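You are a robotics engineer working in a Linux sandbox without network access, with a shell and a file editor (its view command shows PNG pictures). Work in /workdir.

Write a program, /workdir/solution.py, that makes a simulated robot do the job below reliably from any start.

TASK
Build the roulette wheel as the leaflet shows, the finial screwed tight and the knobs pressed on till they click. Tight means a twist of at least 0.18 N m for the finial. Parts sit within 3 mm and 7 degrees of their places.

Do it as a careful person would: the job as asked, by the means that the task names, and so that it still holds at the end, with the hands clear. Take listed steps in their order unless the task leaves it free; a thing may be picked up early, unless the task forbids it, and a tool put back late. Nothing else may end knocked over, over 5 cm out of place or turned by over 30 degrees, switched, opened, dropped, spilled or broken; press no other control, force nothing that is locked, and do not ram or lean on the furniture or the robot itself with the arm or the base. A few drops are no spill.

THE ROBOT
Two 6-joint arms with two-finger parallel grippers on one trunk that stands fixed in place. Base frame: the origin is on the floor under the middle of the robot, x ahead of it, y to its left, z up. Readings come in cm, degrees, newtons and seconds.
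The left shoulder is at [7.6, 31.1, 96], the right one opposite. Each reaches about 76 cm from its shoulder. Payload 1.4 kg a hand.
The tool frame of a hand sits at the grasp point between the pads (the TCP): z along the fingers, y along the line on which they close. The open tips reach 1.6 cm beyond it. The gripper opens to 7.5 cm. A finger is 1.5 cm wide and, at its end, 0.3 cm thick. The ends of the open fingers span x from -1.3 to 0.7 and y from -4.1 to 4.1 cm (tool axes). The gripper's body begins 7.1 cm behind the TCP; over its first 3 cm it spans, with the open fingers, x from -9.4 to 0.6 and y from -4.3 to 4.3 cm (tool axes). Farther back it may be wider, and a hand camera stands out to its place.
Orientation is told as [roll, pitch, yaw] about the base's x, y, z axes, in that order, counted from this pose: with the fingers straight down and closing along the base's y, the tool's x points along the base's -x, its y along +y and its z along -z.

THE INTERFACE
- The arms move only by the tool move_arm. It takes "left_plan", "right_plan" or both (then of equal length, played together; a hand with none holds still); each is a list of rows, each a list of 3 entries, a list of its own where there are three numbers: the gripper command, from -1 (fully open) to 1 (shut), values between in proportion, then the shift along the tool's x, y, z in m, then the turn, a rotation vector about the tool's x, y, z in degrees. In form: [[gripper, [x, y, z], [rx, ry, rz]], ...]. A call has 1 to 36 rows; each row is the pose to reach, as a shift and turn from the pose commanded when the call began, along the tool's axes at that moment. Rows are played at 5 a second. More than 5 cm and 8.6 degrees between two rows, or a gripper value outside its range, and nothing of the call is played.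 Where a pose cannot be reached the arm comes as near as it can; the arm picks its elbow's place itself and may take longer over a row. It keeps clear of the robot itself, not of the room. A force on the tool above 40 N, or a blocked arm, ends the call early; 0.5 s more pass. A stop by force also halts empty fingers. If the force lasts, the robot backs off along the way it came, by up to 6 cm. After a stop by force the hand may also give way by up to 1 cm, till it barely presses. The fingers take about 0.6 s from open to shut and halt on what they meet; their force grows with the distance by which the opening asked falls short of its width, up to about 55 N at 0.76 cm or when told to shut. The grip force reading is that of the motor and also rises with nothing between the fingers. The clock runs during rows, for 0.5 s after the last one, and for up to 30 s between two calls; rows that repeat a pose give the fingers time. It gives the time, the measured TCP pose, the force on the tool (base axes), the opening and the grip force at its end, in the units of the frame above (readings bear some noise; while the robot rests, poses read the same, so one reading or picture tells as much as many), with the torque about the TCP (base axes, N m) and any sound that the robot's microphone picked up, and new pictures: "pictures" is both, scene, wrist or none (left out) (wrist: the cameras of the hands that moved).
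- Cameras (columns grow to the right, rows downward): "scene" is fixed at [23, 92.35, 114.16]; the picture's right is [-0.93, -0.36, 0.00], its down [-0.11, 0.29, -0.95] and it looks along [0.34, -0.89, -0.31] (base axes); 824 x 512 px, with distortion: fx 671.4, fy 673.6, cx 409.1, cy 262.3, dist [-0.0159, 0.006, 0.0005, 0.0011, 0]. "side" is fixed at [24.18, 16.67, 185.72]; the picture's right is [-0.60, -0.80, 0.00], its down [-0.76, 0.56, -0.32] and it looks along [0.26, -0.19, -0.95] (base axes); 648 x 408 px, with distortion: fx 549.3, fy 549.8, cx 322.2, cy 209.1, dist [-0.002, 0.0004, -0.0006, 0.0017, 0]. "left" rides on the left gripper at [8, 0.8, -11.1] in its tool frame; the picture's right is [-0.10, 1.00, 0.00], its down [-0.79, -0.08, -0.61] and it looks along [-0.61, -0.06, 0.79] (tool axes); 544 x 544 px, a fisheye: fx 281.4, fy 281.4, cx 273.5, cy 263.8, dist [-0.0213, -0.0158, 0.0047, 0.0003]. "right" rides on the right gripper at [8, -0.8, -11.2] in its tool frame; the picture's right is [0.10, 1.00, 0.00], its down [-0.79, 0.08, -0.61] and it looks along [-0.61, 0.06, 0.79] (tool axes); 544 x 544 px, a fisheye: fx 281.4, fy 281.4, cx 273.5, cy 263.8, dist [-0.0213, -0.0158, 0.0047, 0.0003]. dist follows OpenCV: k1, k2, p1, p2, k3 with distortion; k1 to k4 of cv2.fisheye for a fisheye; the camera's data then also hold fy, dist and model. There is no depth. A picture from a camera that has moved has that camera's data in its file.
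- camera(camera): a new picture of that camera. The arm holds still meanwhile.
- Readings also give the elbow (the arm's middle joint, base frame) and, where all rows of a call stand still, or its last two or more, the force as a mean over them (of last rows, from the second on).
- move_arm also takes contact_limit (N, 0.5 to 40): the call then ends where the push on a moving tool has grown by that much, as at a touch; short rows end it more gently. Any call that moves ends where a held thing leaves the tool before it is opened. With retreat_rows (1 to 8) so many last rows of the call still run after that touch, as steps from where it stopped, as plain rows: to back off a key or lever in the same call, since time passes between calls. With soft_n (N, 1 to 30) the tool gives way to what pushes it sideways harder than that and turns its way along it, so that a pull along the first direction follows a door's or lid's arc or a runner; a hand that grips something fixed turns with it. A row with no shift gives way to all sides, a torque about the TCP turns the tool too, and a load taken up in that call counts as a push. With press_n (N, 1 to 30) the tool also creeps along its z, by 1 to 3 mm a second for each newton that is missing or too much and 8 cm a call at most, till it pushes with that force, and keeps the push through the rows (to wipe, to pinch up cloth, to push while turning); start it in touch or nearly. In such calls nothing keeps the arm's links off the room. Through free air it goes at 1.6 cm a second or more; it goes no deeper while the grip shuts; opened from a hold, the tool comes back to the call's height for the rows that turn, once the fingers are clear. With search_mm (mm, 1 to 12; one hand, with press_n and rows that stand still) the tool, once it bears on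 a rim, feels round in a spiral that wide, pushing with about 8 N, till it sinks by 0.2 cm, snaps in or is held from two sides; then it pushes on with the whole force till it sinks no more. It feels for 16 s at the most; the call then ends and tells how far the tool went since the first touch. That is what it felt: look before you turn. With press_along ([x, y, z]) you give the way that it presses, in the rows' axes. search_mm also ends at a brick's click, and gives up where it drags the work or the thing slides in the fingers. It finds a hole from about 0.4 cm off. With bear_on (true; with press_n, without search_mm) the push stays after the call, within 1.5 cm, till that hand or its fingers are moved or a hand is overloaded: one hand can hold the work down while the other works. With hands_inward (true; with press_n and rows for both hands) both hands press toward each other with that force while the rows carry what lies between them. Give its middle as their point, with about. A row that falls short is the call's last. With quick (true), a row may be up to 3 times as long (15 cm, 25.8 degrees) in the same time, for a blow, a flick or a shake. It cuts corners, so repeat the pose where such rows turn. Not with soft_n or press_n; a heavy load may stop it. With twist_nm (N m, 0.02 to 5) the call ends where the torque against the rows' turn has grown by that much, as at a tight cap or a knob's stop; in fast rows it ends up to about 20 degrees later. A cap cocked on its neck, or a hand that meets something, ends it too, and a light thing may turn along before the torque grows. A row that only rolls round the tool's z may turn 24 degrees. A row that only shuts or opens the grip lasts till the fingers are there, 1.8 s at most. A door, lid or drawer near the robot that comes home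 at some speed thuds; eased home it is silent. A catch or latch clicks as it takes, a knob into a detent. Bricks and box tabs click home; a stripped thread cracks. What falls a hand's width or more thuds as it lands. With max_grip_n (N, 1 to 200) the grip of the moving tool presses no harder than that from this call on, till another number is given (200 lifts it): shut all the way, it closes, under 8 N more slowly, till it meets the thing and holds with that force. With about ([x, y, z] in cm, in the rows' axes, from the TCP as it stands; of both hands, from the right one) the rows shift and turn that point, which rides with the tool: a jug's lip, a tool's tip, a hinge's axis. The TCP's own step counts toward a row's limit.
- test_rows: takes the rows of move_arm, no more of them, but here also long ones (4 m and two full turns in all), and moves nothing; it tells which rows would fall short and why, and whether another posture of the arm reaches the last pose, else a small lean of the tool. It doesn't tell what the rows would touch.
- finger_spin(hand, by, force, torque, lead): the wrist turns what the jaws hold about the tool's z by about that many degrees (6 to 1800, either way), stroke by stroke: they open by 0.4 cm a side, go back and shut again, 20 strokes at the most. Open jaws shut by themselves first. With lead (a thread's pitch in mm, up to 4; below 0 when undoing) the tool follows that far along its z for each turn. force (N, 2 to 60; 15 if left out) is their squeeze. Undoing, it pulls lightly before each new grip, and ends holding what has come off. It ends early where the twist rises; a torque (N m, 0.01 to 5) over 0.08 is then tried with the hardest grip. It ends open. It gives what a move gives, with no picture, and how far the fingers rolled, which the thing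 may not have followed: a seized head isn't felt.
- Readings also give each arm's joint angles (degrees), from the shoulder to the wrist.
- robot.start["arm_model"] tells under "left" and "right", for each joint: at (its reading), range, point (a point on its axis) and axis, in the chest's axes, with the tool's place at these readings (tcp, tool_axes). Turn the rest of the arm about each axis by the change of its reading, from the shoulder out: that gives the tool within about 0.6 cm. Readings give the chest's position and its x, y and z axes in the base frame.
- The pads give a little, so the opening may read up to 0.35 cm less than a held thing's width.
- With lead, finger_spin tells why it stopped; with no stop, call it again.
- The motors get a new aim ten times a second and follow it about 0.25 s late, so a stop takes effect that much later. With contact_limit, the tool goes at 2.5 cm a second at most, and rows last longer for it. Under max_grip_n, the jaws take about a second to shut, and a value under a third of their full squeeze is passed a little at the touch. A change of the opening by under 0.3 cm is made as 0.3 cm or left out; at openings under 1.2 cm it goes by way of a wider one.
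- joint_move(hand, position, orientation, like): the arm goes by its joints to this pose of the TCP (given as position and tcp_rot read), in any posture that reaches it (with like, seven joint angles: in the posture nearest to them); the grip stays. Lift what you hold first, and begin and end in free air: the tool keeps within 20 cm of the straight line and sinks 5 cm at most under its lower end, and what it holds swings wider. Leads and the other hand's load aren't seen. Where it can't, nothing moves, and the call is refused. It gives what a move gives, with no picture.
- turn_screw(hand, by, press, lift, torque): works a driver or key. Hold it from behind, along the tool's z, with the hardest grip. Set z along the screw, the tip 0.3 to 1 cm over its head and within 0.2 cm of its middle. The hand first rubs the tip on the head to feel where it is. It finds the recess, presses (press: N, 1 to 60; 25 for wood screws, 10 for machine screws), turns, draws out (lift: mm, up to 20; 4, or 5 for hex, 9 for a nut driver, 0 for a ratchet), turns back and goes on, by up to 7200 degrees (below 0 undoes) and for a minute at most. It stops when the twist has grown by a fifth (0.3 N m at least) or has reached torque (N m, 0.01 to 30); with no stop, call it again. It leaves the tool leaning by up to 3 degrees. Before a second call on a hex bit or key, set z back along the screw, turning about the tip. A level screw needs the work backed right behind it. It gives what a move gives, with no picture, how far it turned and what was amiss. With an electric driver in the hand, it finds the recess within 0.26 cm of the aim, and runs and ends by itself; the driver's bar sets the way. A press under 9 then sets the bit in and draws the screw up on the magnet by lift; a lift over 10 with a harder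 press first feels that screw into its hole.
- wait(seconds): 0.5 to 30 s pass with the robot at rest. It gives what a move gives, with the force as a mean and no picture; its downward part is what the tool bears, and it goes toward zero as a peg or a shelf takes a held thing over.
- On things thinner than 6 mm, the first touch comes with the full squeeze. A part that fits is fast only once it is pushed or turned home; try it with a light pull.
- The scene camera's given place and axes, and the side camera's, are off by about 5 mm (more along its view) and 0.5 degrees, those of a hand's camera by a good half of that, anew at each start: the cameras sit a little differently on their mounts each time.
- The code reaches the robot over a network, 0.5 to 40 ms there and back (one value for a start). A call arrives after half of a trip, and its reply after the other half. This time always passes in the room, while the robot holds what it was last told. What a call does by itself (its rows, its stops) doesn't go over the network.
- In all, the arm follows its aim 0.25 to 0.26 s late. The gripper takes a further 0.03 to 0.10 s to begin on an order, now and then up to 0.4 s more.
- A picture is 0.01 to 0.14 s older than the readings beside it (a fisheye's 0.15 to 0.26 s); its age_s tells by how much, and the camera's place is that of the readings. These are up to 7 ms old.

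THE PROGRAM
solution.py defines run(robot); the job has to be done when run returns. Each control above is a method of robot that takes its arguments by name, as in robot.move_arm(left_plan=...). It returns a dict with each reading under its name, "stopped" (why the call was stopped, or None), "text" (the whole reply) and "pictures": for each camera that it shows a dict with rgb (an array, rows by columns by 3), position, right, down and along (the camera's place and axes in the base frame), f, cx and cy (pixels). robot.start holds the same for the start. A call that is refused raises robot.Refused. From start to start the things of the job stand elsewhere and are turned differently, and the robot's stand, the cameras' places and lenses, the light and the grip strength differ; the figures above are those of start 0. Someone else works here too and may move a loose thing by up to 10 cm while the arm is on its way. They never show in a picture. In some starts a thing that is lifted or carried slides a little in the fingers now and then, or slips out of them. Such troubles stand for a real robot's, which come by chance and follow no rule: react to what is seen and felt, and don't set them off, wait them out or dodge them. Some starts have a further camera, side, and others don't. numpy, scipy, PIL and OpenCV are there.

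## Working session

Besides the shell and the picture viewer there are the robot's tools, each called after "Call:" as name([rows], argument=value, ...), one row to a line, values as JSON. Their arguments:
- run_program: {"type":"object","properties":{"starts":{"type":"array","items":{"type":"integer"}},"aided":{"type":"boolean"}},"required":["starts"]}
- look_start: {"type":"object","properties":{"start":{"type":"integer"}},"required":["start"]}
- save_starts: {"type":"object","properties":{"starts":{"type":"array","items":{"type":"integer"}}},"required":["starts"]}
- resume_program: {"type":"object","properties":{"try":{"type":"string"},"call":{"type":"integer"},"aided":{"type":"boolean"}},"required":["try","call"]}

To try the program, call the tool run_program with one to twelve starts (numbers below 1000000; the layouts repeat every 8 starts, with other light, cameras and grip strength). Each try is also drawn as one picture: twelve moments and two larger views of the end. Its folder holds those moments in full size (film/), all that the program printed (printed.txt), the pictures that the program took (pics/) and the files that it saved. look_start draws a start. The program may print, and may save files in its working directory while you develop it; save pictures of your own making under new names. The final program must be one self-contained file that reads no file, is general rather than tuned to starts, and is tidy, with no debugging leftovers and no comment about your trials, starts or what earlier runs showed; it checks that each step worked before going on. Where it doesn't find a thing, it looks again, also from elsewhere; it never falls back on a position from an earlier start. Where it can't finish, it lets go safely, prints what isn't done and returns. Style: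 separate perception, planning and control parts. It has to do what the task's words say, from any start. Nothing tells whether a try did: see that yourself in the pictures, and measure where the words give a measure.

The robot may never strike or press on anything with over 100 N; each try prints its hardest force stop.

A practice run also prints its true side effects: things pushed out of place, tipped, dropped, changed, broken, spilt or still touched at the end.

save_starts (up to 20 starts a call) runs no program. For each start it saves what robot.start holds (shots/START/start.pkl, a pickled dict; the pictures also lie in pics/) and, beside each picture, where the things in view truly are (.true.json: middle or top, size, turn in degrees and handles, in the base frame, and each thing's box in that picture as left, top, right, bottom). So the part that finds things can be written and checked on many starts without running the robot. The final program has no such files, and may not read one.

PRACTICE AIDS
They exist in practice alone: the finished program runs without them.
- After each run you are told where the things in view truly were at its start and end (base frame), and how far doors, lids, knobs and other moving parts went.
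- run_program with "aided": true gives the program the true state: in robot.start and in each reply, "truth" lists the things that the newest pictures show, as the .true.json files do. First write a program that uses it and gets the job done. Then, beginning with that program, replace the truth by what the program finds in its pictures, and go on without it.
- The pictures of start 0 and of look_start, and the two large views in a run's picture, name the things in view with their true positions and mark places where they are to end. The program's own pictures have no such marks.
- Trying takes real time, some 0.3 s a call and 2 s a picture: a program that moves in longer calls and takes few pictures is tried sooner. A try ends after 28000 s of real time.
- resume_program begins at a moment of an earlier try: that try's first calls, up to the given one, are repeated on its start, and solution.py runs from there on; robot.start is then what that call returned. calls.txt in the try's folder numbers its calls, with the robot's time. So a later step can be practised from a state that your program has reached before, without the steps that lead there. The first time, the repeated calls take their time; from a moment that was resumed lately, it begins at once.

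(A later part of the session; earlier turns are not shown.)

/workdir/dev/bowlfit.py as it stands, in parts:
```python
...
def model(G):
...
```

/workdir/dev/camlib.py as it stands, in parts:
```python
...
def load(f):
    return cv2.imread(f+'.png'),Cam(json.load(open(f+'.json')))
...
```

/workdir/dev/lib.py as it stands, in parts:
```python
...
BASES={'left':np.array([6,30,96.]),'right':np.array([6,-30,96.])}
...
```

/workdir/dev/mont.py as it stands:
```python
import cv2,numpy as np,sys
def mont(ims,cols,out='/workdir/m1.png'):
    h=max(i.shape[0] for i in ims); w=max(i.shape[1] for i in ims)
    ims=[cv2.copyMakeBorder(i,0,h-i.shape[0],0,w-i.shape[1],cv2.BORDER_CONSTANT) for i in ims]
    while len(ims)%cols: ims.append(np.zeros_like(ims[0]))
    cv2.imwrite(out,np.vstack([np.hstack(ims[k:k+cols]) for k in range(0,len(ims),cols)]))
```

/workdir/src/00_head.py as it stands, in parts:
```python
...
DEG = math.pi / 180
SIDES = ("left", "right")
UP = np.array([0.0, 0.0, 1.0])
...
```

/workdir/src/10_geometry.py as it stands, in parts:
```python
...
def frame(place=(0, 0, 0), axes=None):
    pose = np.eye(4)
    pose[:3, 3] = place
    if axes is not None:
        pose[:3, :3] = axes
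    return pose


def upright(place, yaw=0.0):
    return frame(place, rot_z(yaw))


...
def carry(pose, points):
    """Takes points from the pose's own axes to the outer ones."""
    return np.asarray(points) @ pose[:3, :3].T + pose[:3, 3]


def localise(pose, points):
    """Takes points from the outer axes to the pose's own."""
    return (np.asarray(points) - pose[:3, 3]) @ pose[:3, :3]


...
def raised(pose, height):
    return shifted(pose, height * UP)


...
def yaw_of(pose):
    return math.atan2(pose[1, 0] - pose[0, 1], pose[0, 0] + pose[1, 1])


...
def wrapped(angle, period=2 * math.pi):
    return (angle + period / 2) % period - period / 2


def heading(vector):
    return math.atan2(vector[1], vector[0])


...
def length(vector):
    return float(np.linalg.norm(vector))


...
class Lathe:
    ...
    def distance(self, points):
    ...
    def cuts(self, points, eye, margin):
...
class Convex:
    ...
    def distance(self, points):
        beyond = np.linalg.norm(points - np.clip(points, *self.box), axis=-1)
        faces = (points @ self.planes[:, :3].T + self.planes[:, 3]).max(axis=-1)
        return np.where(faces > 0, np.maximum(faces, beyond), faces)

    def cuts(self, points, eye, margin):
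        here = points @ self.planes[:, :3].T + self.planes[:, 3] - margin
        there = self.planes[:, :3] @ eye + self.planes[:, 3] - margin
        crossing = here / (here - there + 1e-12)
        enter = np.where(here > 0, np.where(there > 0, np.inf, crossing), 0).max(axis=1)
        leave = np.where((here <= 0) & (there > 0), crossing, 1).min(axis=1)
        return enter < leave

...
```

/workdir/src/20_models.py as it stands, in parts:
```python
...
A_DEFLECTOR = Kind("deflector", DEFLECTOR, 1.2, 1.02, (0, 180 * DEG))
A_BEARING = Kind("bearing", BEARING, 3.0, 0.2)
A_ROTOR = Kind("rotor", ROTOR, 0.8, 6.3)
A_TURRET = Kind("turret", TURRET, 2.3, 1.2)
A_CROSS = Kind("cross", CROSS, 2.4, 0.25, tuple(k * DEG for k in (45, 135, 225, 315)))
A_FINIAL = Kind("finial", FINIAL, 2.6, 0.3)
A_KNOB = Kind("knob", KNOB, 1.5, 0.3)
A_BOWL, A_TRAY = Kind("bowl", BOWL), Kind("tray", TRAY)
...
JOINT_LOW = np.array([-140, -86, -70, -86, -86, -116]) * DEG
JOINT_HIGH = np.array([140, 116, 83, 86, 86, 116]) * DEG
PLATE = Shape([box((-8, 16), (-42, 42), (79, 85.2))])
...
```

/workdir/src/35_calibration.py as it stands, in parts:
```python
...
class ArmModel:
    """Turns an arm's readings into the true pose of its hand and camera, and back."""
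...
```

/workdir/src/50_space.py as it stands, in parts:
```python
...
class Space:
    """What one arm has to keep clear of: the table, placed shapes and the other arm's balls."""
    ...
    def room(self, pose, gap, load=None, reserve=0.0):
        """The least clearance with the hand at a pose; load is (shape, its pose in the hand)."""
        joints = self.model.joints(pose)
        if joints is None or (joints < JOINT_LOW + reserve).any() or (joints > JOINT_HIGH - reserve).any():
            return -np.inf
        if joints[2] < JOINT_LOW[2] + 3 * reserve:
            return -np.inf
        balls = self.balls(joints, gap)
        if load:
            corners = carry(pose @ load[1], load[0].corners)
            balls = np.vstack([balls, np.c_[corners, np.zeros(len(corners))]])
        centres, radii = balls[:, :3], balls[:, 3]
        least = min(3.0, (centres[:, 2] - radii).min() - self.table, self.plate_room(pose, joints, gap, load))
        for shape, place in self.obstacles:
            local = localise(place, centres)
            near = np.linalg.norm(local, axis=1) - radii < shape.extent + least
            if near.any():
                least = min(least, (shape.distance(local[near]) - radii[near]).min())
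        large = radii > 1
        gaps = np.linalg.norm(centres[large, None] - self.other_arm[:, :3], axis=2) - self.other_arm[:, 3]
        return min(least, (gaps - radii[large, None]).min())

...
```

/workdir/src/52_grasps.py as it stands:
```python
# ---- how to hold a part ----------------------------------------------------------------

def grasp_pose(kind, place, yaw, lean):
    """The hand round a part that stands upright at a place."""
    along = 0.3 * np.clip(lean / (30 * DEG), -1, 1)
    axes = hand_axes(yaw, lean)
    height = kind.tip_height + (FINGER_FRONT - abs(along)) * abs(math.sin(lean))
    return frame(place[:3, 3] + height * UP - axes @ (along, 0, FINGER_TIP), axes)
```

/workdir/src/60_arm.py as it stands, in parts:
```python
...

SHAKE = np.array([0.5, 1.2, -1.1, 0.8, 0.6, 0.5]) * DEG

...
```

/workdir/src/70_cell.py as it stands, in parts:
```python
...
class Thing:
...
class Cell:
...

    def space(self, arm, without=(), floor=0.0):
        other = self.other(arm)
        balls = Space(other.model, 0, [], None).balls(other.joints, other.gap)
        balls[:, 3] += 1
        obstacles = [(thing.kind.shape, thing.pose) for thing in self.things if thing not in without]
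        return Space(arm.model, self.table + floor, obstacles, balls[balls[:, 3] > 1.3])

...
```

```bash
cd /workdir/src; python - <<'E'
s=open('50_space.py').read()
s=s.replace('''        for shape, place in self.obstacles:
            local = localise(place, centres)
            near = np.linalg.norm(local, axis=1) - radii < shape.extent + least
            if near.any():
                least = min(least, (shape.distance(local[near]) - radii[near]).min())
''','''        for shape, place, margin in self.obstacles:
            if length(place[:3, 3] - pose[:3, 3]) < shape.extent + 22:
                local = localise(place, centres)
                near = np.linalg.norm(local, axis=1) - radii < shape.extent + least + margin
                if near.any():
                    least = min(least, (shape.distance(local[near]) - radii[near]).min() - margin)
''')
open('50_space.py','w').write(s)
s=open('70_cell.py').read()
s=s.replace("def space(self, arm, without=(), floor=0.0):","def space(self, arm, close=(), floor=0.0):").replace("obstacles = [(thing.kind.shape, thing.pose) for thing in self.things if thing not in without]","obstacles = [(thing.kind.shape, thing.pose, 0.0 if thing in close else 0.4) for thing in self.things]")
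open('70_cell.py','w').write(s)
s=open('60_arm.py').read()
s=s.replace("[0.5, 1.2, -1.1, 0.8, 0.6, 0.5]","[0.6, 1.7, -1.5, 0.9, 0.6, 0.5]")
open('60_arm.py','w').write(s)
E
cat >> 52_grasps.py <<'E'


LEANS = np.array([10, 5, 15, 0, 20, 25, -5, 30, -10, 35, -15, 40, -20, 45, -25, 50, -30, 55]) * DEG


@dataclass
class Grasp:
    yaw: float
    lean: float
    cost: float


def grasp_cost(space, kind, place, yaw, lean, rise):
    """What it costs to hold a part at a place so, and to lift it by rise; infinite if it cannot be done."""
    pose = grasp_pose(kind, place, yaw, lean)
    if space.room(pose, kind.opening, reserve=3 * DEG) < 0 or space.room(raised(pose, rise), kind.opening, reserve=2 * DEG) < 0:
        return np.inf
    joints = space.model.joints(pose)
    cramped = np.maximum(0, 1 - np.minimum(joints - JOINT_LOW, JOINT_HIGH - joints) / np.array([10, 10, 35, 8, 15, 15]) / DEG)
    eye, middle = carry(raised(pose, 1.5), space.model.mount[:3, 3]), place[None, :3, 3] + kind.tip_height * UP
    hidden = PLATE.cuts(middle, eye, 1.2)[0]
    return (abs(lean - 10 * DEG) / (20 * DEG)) ** 1.5 + 0.3 * joints[5] ** 2 + 2 * cramped @ cramped + 3 * hidden


def best_grasp(space, kind, place, lean, rise, turns=None):
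    turns = kind.grip_turns if turns is None else turns
    bearing = heading(place[:3, 3] - space.model.base)
    yaws = [yaw_of(place) + turn for turn in turns] or bearing + np.arange(-120, 121, 15) * DEG
    return min((Grasp(yaw, lean, grasp_cost(space, kind, place, yaw, lean, rise)) for yaw in yaws),
               key=lambda grasp: grasp.cost)
E
cd ../dev; cat >> lib.py <<'E'
import json
KINDS={'bowl':A_BOWL,'bearing':A_BEARING,'rotor':A_ROTOR,'turret':A_TURRET,'cross':A_CROSS,'deflector':A_DEFLECTOR,'finial':A_FINIAL,'knob':A_KNOB}
def tpose(t): return upright([*t['centre'][:2],t['foot_top_z'][0]],t['yaw']*DEG)
def true_things(k):
    seen={}
    for f in glob.glob(f'/workdir/shots/{k}/pics/*.true.json')+glob.glob(f'/workdir/shots/{k}/*.true.json'):
        j=json.load(open(f)); j=j if isinstance(j,list) else [v for v in j.values() if isinstance(v,list)][0]
        for t in j: seen[(t['name'],tuple(t['centre']))]=t
    T=[Thing(KINDS[t['name'].split()[-1]],tpose(t)) for t in seen.values()]
    d=[t.pose for t in T if t.kind is A_DEFLECTOR]; m=np.mean([p[:3,3] for p in d],0); m[2]=74
    return T+[Thing(A_TRAY,upright(m,yaw_of(d[0])))]
def ideal(side): return ArmModel(BASES[side],frame((8,.8 if side=='left' else -.8,-11.1)))
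E
cat > t5.py <<'E'
from lib import *
far=np.array([[0,0,500,1.]])
for k in range(8):
    T=true_things(k); print('layout',k,[t.pose[:2,3] for t in T if t.kind is A_BOWL],len(T))
    for t in T:
        if t.kind in(A_BOWL,A_TRAY): continue
        out=[]
        for side in SIDES:
            sp=Space(ideal(side),74,[(u.kind.shape,u.pose,0 if u is t or (u.kind is A_TRAY and t.kind is A_DEFLECTOR) else .4) for u in T],far)
            G=[best_grasp(sp,t.kind,t.pose,l,3) for l in sorted(LEANS)]; G=[g for g in G if g.cost<99]
            if G: b=min(G,key=lambda g:g.cost); out.append('%s %d..%d best %d y%d c%.1f'%(side[0],round(G[0].lean/DEG),round(G[-1].lean/DEG),round(b.lean/DEG),wrapped(b.yaw)/DEG,b.cost))
        if t.kind is not A_DEFLECTOR or k<3: print('  ',t.kind.name[:4],t.pose[:2,3],' | '.join(out))
E
time python t5.py
```

```text
layout 0 [array([59.9,  4.3])] 17
   bear [49.1 28.5] l -30..50 best 10 y-1 c0.0
   roto [ 67.3 -22.5] r 35..55 best 35 y6 c1.5
   turr [42.5 28.5] l -30..55 best 10 y-2 c0.0 | r 50..55 best 50 y58 c3.2
   cros [65.  27.5] l 25..45 best 30 y0 c1.0
   defl [ 48.8 -19.2] r -30..45 best 10 y90 c0.5
   defl [ 48.9 -23.8] r -30..55 best 10 y90 c0.6
   defl [ 48.9 -28.4] r -30..50 best 10 y90 c0.7
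   defl [ 49. -33.] r -30..45 best 10 y-89 c0.6
   defl [ 53.8 -19.2] r -30..45 best 10 y90 c0.5
   defl [ 53.9 -23.8] r -30..55 best 10 y90 c0.6
   defl [ 53.9 -28.4] r -30..50 best 10 y90 c0.7
   defl [ 54. -33.] r -30..45 best 10 y-89 c0.6
   fini [46.6 34.2] l -30..50 best 10 y5 c0.0
   knob [55.1 36.3] l -30..50 best 10 y7 c0.0
   knob [56.8 44.1] l -30..50 best 15 y15 c0.1
layout 1 [array([47.4,  4.2])] 17
   bear [17.7 12. ] l -25..-5 best -5 y3 c3.9 | r -20..-5 best -5 y0 c4.1
   roto [ 71.6 -11. ] r 50..55 best 50 y16 c3.0
   turr [27.6 14.7] l -30..55 best 10 y-35 c0.0 | r -10..55 best 10 y64 c0.0
   cros [33.5 22.9] l -30..50 best 10 y22 c0.1 | r 35..40 best 35 y22 c1.7
   defl [ 53.6 -22.8] r -25..35 best 10 y-48 c0.3
   defl [ 56.7 -26.2] r 5..55 best 10 y-48 c0.3
   defl [ 59.8 -29.6] r 15..55 best 20 y-48 c0.6
   defl [ 62.8 -33. ] r 25..45 best 30 y-48 c1.2
   defl [ 57.3 -19.4] r -20..35 best 15 y-48 c0.6
   defl [ 60.4 -22.9] r 20..35 best 25 y-48 c1.1
   defl [ 63.5 -26.3] r 30..55 best 35 y-48 c1.7
   defl [ 66.6 -29.7] r 40..45 best 40 y-48 c2.5
   fini [23.7  7. ] l -30..50 best 10 y-67 c0.0 | r -15..50 best 10 y64 c0.0
   knob [17.4 20.2] l -10..-5 best -5 y4 c4.1
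   knob [20.9 18.1] l -30..45 best -5 y-53 c0.7 | r -30..50 best -15 y-17 c2.1
layout 2 [array([ 34.1, -30.6])] 17
   bear [17.6 -7.5] l -25..-5 best -5 y2 c4.1 | r -25..-5 best -5 y2 c3.9
   roto [ 42.3 -59.8] r -30..55 best 10 y-39 c0.0
   turr [28.1 -7.8] l -30..55 best 10 y-59 c0.0 | r -30..40 best 10 y45 c0.0
   cros [43.6 -6.9] l -10..50 best 15 y-62 c0.2 | r -30..50 best 10 y27 c0.0
   defl [ 22.8 -51.2] r -30..40 best 10 y-100 c0.2
   defl [ 22.  -55.7] r -30..35 best 10 y-100 c0.1
   defl [ 21.2 -60.3] r -30..55 best 10 y-100 c0.1
   defl [ 20.4 -64.8] r -20..45 best 10 y-100 c0.1
   defl [ 27.7 -52.1] r -30..45 best 10 y-100 c0.2
   defl [ 26.9 -56.6] r -30..35 best 10 y-100 c0.2
   defl [ 26.1 -61.2] r -25..40 best 10 y-100 c0.2
   defl [ 25.3 -65.7] r -20..45 best 10 y-100 c0.1
   fini [18.2  0.9] l -30..-5 best -30 y-7 c3.0 | r -30..-5 best -30 y23 c2.9
   knob [ 26.8 -12.2] l 5..50 best 10 y-63 c0.0 | r -30..35 best 10 y55 c0.0
   knob [40.9  8.2] l -30..50 best 10 y-31 c0.0 | r -30..50 best 15 y47 c0.1
layout 3 [array([ 32.9, -30.8])] 17
   bear [22.3 -5.6] l -30..50 best 0 y-65 c0.4 | r -30..5 best 5 y86 c0.2
   roto [ 42.8 -61.1] r -30..55 best 10 y-40 c0.0
   turr [29.3 -6.4] l -30..55 best 10 y-57 c0.0 | r -30..45 best 10 y45 c0.0
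   cros [42.5 -4.9] l -20..50 best 10 y-55 c0.0 | r -30..50 best 10 y35 c0.0
   fini [21.7  2.2] l -30..50 best -5 y-60 c0.6 | r -30..50 best -5 y64 c0.6
   knob [33.5 -3.7] l -30..50 best 10 y-50 c0.0 | r -30..50 best 10 y43 c0.0
   knob [40.5  9.4] l -30..50 best 10 y-30 c0.0 | r -30..50 best 15 y48 c0.1
layout 4 [array([45.7,  2.4])] 17
   bear [22.5  9. ] l -30..50 best 10 y-81 c0.1 | r -10..50 best 10 y82 c0.0
   roto [ 72.7 -15.3] r 50..55 best 50 y12 c3.0
   turr [26.4 15. ] l -30..55 best 10 y-51 c0.0 | r -10..55 best 10 y65 c0.0
   cros [33.6 23. ] l -30..40 best 10 y-45 c0.1 | r 30..40 best 30 y45 c1.1
   fini [18.4  5.9] l -15..-5 best -5 y-2 c3.9 | r -15..-5 best -5 y10 c3.9
   knob [18.1 15. ] l -30..-5 best -30 y-6 c2.9 | r -30..-5 best -5 y14 c3.9
   knob [24.1 35.5] l -30..50 best 0 y46 c0.5 | r 45..50 best 50 y74 c2.9
layout 5 [array([ 32.8, -30.3])] 17
   bear [24.6 -5.4] l -30..50 best 10 y-62 c0.0 | r -30..30 best 10 y67 c0.0
   roto [ 43.  -58.8] r -30..55 best 10 y-37 c0.0
   turr [ 29.2 -11.8] l -30..55 best 10 y-75 c0.0 | r -30..40 best 10 y68 c0.1
   cros [45.7 -6.5] l 15..50 best 20 y-6 c0.5 | r -10..40 best 10 y-6 c0.1
   fini [ 19.9 -11.7] l -30..50 best -20 y18 c2.4 | r -30..-5 best -15 y37 c1.4
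   knob [30.9 -2.9] l -30..50 best 10 y-52 c0.0 | r -30..45 best 10 y47 c0.0
   knob [17.  -5.1] l -30..-15 best -15 y2 c4.7 | r -30..-25 best -25 y6 c5.5
layout 6 [array([47.5,  4.5])] 17
   bear [22.4 11.8] l -30..50 best 5 y-77 c0.2 | r -10..50 best -5 y38 c0.7
   roto [ 71.6 -14.8] r 45..55 best 50 y13 c2.9
   turr [27.  14.7] l -30..55 best 10 y-36 c0.0 | r -15..55 best 10 y64 c0.0
   cros [34.8 28.4] l -30..50 best 10 y-42 c0.1
   fini [20.5  2.8] l -30..50 best -10 y-46 c1.0 | r -30..50 best -10 y51 c1.0
   knob [18.2 20.9] l -30..-5 best -30 y8 c2.9 | r -5..50 best 50 y151 c3.5
   knob [19.8 16.8] l -30..-5 best -20 y-58 c1.8 | r -25..-5 best -20 y-16 c2.4
layout 7 [array([ 33.8, -30.9])] 17
   bear [18.9 -9.2] l -30..50 best -25 y3 c2.6 | r -30..-5 best -25 y43 c2.3
   roto [ 43. -59.] r -30..55 best 10 y-38 c0.0
   turr [29.5 -7.8] l -30..55 best 10 y-58 c0.0 | r -30..45 best 10 y43 c0.0
   cros [40.  -7.5] l 5..50 best 10 y-90 c0.2 | r -25..50 best 10 y0 c0.1
   fini [18.4 -1. ] l -30..-5 best -25 y-38 c2.4 | r -30..-5 best -25 y36 c2.4
   knob [26.7 -3.2] l -30..50 best 10 y-58 c0.0 | r -30..45 best 10 y52 c0.0
   knob [32.1  7.7] l -30..50 best 10 y-40 c0.0 | r -30..50 best 10 y55 c0.0
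real	0m31.661s
user	0m31.686s
sys	0m0.091s
```

```bash
cd /workdir; ls; wc -l src/* dev/*; cat src/00_head.py src/10_geometry.py
```

```text
__pycache__
dev
m1.png
m2.png
pics
runs
shots
solution.py
src
start0
    22 src/00_head.py
   263 src/10_geometry.py
   198 src/20_models.py
   193 src/30_vision.py
   179 src/35_calibration.py
   112 src/50_space.py
    38 src/52_grasps.py
    35 src/55_views.py
   105 src/60_arm.py
    65 src/70_cell.py
    35 dev/ba.py
    28 dev/ba_finger.py
    25 dev/base0.py
    69 dev/base1.py
    17 dev/bl.py
    64 dev/bowl18.pkl
    59 dev/bowlfit.py
     3 dev/build.sh
    21 dev/cal18.py
    26 dev/camlib.py
    63 dev/core0.py
   535 dev/err18.pkl
    15 dev/errfit.py
    32 dev/errfit2.py
    42 dev/exp.py
    32 dev/finger3d.py
    18 dev/hull.py
    59 dev/kin18.pkl
    19 dev/kin_probe.py
    50 dev/lib.py
     6 dev/mont.py
    24 dev/plate.py
     9 dev/plate2.py
    14 dev/t1.py
    11 dev/t2.py
     8 dev/t3.py
    10 dev/t4.py
    12 dev/t5.py
    19 dev/t_kin.py
    26 dev/t_kin2.py
    16 dev/t_mount.py
    10 dev/t_spot.py
    45 dev/tail.py
     9 dev/v1.py
  2641 total
"""Builds the roulette wheel with two arms, guided by the hand cameras.

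Lengths are in cm and angles in radians; a pose is a 4 x 4 matrix in the base frame.
The file has five parts: geometry, models, perception, planning and control.
"""
import itertools
import math
from dataclasses import dataclass, field
from functools import cached_property, lru_cache

import cv2
import numpy as np
from scipy.spatial import ConvexHull
from scipy.spatial.transform import Rotation

DEG = math.pi / 180
SIDES = ("left", "right")
UP = np.array([0.0, 0.0, 1.0])


class Trouble(Exception):
    """A step cannot be done as things stand."""
# ======================================================================================
# Geometry
# ======================================================================================

def rot_x(angle):
    c, s = math.cos(angle), math.sin(angle)
    return np.array([[1, 0, 0], [0, c, -s], [0, s, c]])


def rot_y(angle):
    c, s = math.cos(angle), math.sin(angle)
    return np.array([[c, 0, s], [0, 1, 0], [-s, 0, c]])


def rot_z(angle):
    c, s = math.cos(angle), math.sin(angle)
    return np.array([[c, -s, 0], [s, c, 0], [0, 0, 1]])


def rotation(vector):
    return cv2.Rodrigues(np.asarray(vector, float))[0]


def rotation_vector(matrix):
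    cosine = (np.trace(matrix) - 1) / 2
    if cosine < -0.9:
        return Rotation.from_matrix(matrix).as_rotvec()
    axis = np.array([matrix[2, 1] - matrix[1, 2], matrix[0, 2] - matrix[2, 0], matrix[1, 0] - matrix[0, 1]]) / 2
    sine = math.sqrt(axis @ axis)
    return axis * (math.atan2(sine, cosine) / sine) if sine > 1e-12 else axis


def frame(place=(0, 0, 0), axes=None):
    pose = np.eye(4)
    pose[:3, 3] = place
    if axes is not None:
        pose[:3, :3] = axes
    return pose


def upright(place, yaw=0.0):
    return frame(place, rot_z(yaw))


def inverse(pose):
    return frame(-pose[:3, 3] @ pose[:3, :3], pose[:3, :3].T)


def carry(pose, points):
    """Takes points from the pose's own axes to the outer ones."""
    return np.asarray(points) @ pose[:3, :3].T + pose[:3, 3]


def localise(pose, points):
    """Takes points from the outer axes to the pose's own."""
    return (np.asarray(points) - pose[:3, 3]) @ pose[:3, :3]


def nudged(pose, step):
    """Shifts a pose by step[:3] and turns it about its origin by step[3:], in the outer axes."""
    return frame(pose[:3, 3] + step[:3], rotation(step[3:]) @ pose[:3, :3])


def step_between(start, end):
    return np.concatenate([end[:3, 3] - start[:3, 3], rotation_vector(end[:3, :3] @ start[:3, :3].T)])


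def shifted(pose, shift):
    return frame(pose[:3, 3] + shift, pose[:3, :3])


def raised(pose, height):
    return shifted(pose, height * UP)


def swung(pose, centre, angle):
    """Turns a pose about the vertical through a point."""
    return upright(centre, angle) @ shifted(pose, -np.asarray(centre))


def yaw_of(pose):
    return math.atan2(pose[1, 0] - pose[0, 1], pose[0, 0] + pose[1, 1])


def tilt_of(pose):
    return math.acos(min(1.0, max(-1.0, pose[2, 2])))


def wrapped(angle, period=2 * math.pi):
    return (angle + period / 2) % period - period / 2


def heading(vector):
    return math.atan2(vector[1], vector[0])


def direction(angle):
    return np.array([math.cos(angle), math.sin(angle), 0.0])


def length(vector):
    return float(np.linalg.norm(vector))


def unit(vectors):
    return vectors / (np.linalg.norm(vectors, axis=-1, keepdims=True) + 1e-12)


def apart(first, second):
    """The level distance between two poses."""
    return length(first[:2, 3] - second[:2, 3])


def spread(shift, height, tilt, yaw):
    """The covariance of a pose that is known to within these amounts."""
    return np.diag(np.square([shift, shift, height, tilt, tilt, yaw]))


def spread_in(axes, deviations):
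    """The covariance of a pose from its six deviations along and about the given axes."""
    both = np.kron(np.eye(2), axes)
    return both @ np.diag(np.square(deviations)) @ both.T


# ---- solids --------------------------------------------------------------------------
# A solid tells how far points are from it and which lines of sight it cuts, and it gives
# the edges seen from an eye as rows of (point, tangent, colour step across the edge).

ANY_STEP = (0, 0, 0)


def edge_rows(points, tangents, step=ANY_STEP):
    rows = np.empty((len(points), 9))
    rows[:, :3], rows[:, 3:6], rows[:, 6:] = points, tangents, step
    return rows


def line_edge(start, end, spacing, step=ANY_STEP):
    start, end = np.asarray(start, float), np.asarray(end, float)
    count = max(1, round(length(end - start) / spacing) - 1)
    along = np.arange(1, count + 1)[:, None] / (count + 1)
    return edge_rows(start + along * (end - start), unit(end - start), step)


def ring_edge(radius, height, spacing, step=ANY_STEP):
    angles = np.linspace(0, 2 * math.pi, int(np.clip(2 * math.pi * radius / spacing, 8, 140)), endpoint=False)
    c, s = np.cos(angles), np.sin(angles)
    return edge_rows(np.c_[radius * c, radius * s, height + 0 * c], np.c_[-s, c, 0 * c], step)


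class Lathe:
    """A solid of revolution. Its outline of (radius, height) runs outward along the bottom."""

    def __init__(self, outline, rings=(), flanks=()):
        self.outline = np.array(outline, float)
        self.rings, self.flanks = rings, flanks
        self.radius, self.top = self.outline.max(axis=0)
        self.bottom = self.outline[:, 1].min()
        self.cell = 0.02 if self.radius < 4 else 0.04
        self.corners = np.vstack([ring_edge(radius, height, 1.5)[:, :3] for radius, height in self.outline])

    @cached_property
    def grid(self):
        corners = np.round(((self.outline - (0, self.bottom - 1)) / self.cell) * 16).astype(np.int32)
        solid = np.zeros(corners.max(axis=0)[::-1] // 16 + round(1 / self.cell), np.uint8)
        cv2.fillPoly(solid, [corners], 1, shift=4)
        outside, inside = (cv2.distanceTransform(part, cv2.DIST_L2, 0) for part in (1 - solid, solid))
        return (outside - np.maximum(inside - 1, 0)) * self.cell

    def distance(self, points):
        rows, columns = self.grid.shape
        column = np.hypot(points[..., 0], points[..., 1]) / self.cell
        row = (points[..., 2] - self.bottom + 1) / self.cell
        near_column, near_row = np.minimum(column, columns - 1), np.clip(row, 0, rows - 1)
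        near = self.grid[(near_row + 0.5).astype(int), (near_column + 0.5).astype(int)]
        beyond = np.hypot(column - near_column, row - near_row) * self.cell
        return np.where(beyond > 0, np.maximum(np.hypot(near, beyond), beyond + 0.98), near)

    def cuts(self, points, eye, margin):
        rays = eye - points
        far = np.linalg.norm(rays, axis=1)
        rays /= far[:, None]
        half = (self.top - self.bottom) / 2
        offset = points - (0, 0, self.bottom + half)
        middle = -(offset * rays).sum(axis=1)
        chord = np.sqrt(np.maximum(middle ** 2 - (offset ** 2).sum(axis=1) + self.radius ** 2 + half ** 2 + 0.3, 0))
        travelled, far = np.maximum(middle - chord, 0.12), np.minimum(far, middle + chord)
        cut = np.zeros(len(points), bool)
        live = np.flatnonzero(travelled < far)
        for _ in range(40):
            if not len(live):
                break
            free = self.distance(points[live] + travelled[live, None] * rays[live]) - margin
            cut[live] = free < 0
            travelled[live] += np.maximum(free, 0.1)
            live = live[(free >= 0) & (travelled[live] < far[live])]
        return cut

    def edges(self, eye, spacing):
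        found = [ring_edge(*self.outline[index], spacing) for index in self.rings]
        for index in self.flanks:
            (low_r, low_z), (high_r, high_z) = self.outline[index:index + 2]
            cosine = (low_r + (high_r - low_r) * (eye[2] - low_z) / (high_z - low_z)) / (length(eye[:2]) + 1e-9)
            if abs(cosine) < 0.9:
                for side in (-1, 1):
                    out = direction(heading(eye) + side * math.acos(cosine))
                    found.append(line_edge(low_r * out + low_z * UP, high_r * out + high_z * UP, spacing))
        return found


class Convex:
    """The hull of some corners; lines are the pairs of corners that show as edges."""

    def __init__(self, corners, lines=()):
        self.corners, self.lines = np.array(corners, float), lines
        self.planes = np.unique(ConvexHull(self.corners).equations.round(6), axis=0)
        self.box = self.corners.min(axis=0), self.corners.max(axis=0)

    def distance(self, points):
        beyond = np.linalg.norm(points - np.clip(points, *self.box), axis=-1)
        faces = (points @ self.planes[:, :3].T + self.planes[:, 3]).max(axis=-1)
        return np.where(faces > 0, np.maximum(faces, beyond), faces)

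    def cuts(self, points, eye, margin):
        here = points @ self.planes[:, :3].T + self.planes[:, 3] - margin
        there = self.planes[:, :3] @ eye + self.planes[:, 3] - margin
        crossing = here / (here - there + 1e-12)
        enter = np.where(here > 0, np.where(there > 0, np.inf, crossing), 0).max(axis=1)
        leave = np.where((here <= 0) & (there > 0), crossing, 1).min(axis=1)
        return enter < leave

    def edges(self, eye, spacing):
        return [line_edge(self.corners[a], self.corners[b], spacing) for a, b in self.lines]


def box(xs, ys, zs, lines=()):
    return Convex(list(itertools.product(xs, ys, zs)), lines)


class Shape:
    """A thing made of placed solids; marks(spacing) gives further edges on its surface."""

    def __init__(self, solids, marks=None):
        self.solids = [item if isinstance(item, tuple) else (item, np.eye(4)) for item in solids]
        self.marks = marks
        self.corners = np.vstack([carry(place, solid.corners) for solid, place in self.solids])
        self.extent = np.linalg.norm(self.corners, axis=1).max()

    def distance(self, points):
        return np.min([solid.distance(localise(place, points)) for solid, place in self.solids], axis=0)

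    def cuts(self, points, eye, margin):
        return np.any([solid.cuts(localise(place, points), localise(place, eye), margin)
                       for solid, place in self.solids], axis=0)

    def edges(self, eye, spacing):
        """The edges that the shape itself does not hide from the eye."""
        found = list(self.marks(spacing)) if self.marks else []
        for solid, place in self.solids:
            for rows in solid.edges(localise(place, eye), spacing):
                found.append(edge_rows(carry(place, rows[:, :3]), rows[:, 3:6] @ place[:3, :3].T, rows[:, 6:]))
        rows = np.vstack(found)
        return rows[~self.cuts(rows[:, :3], eye, -0.015)]
```

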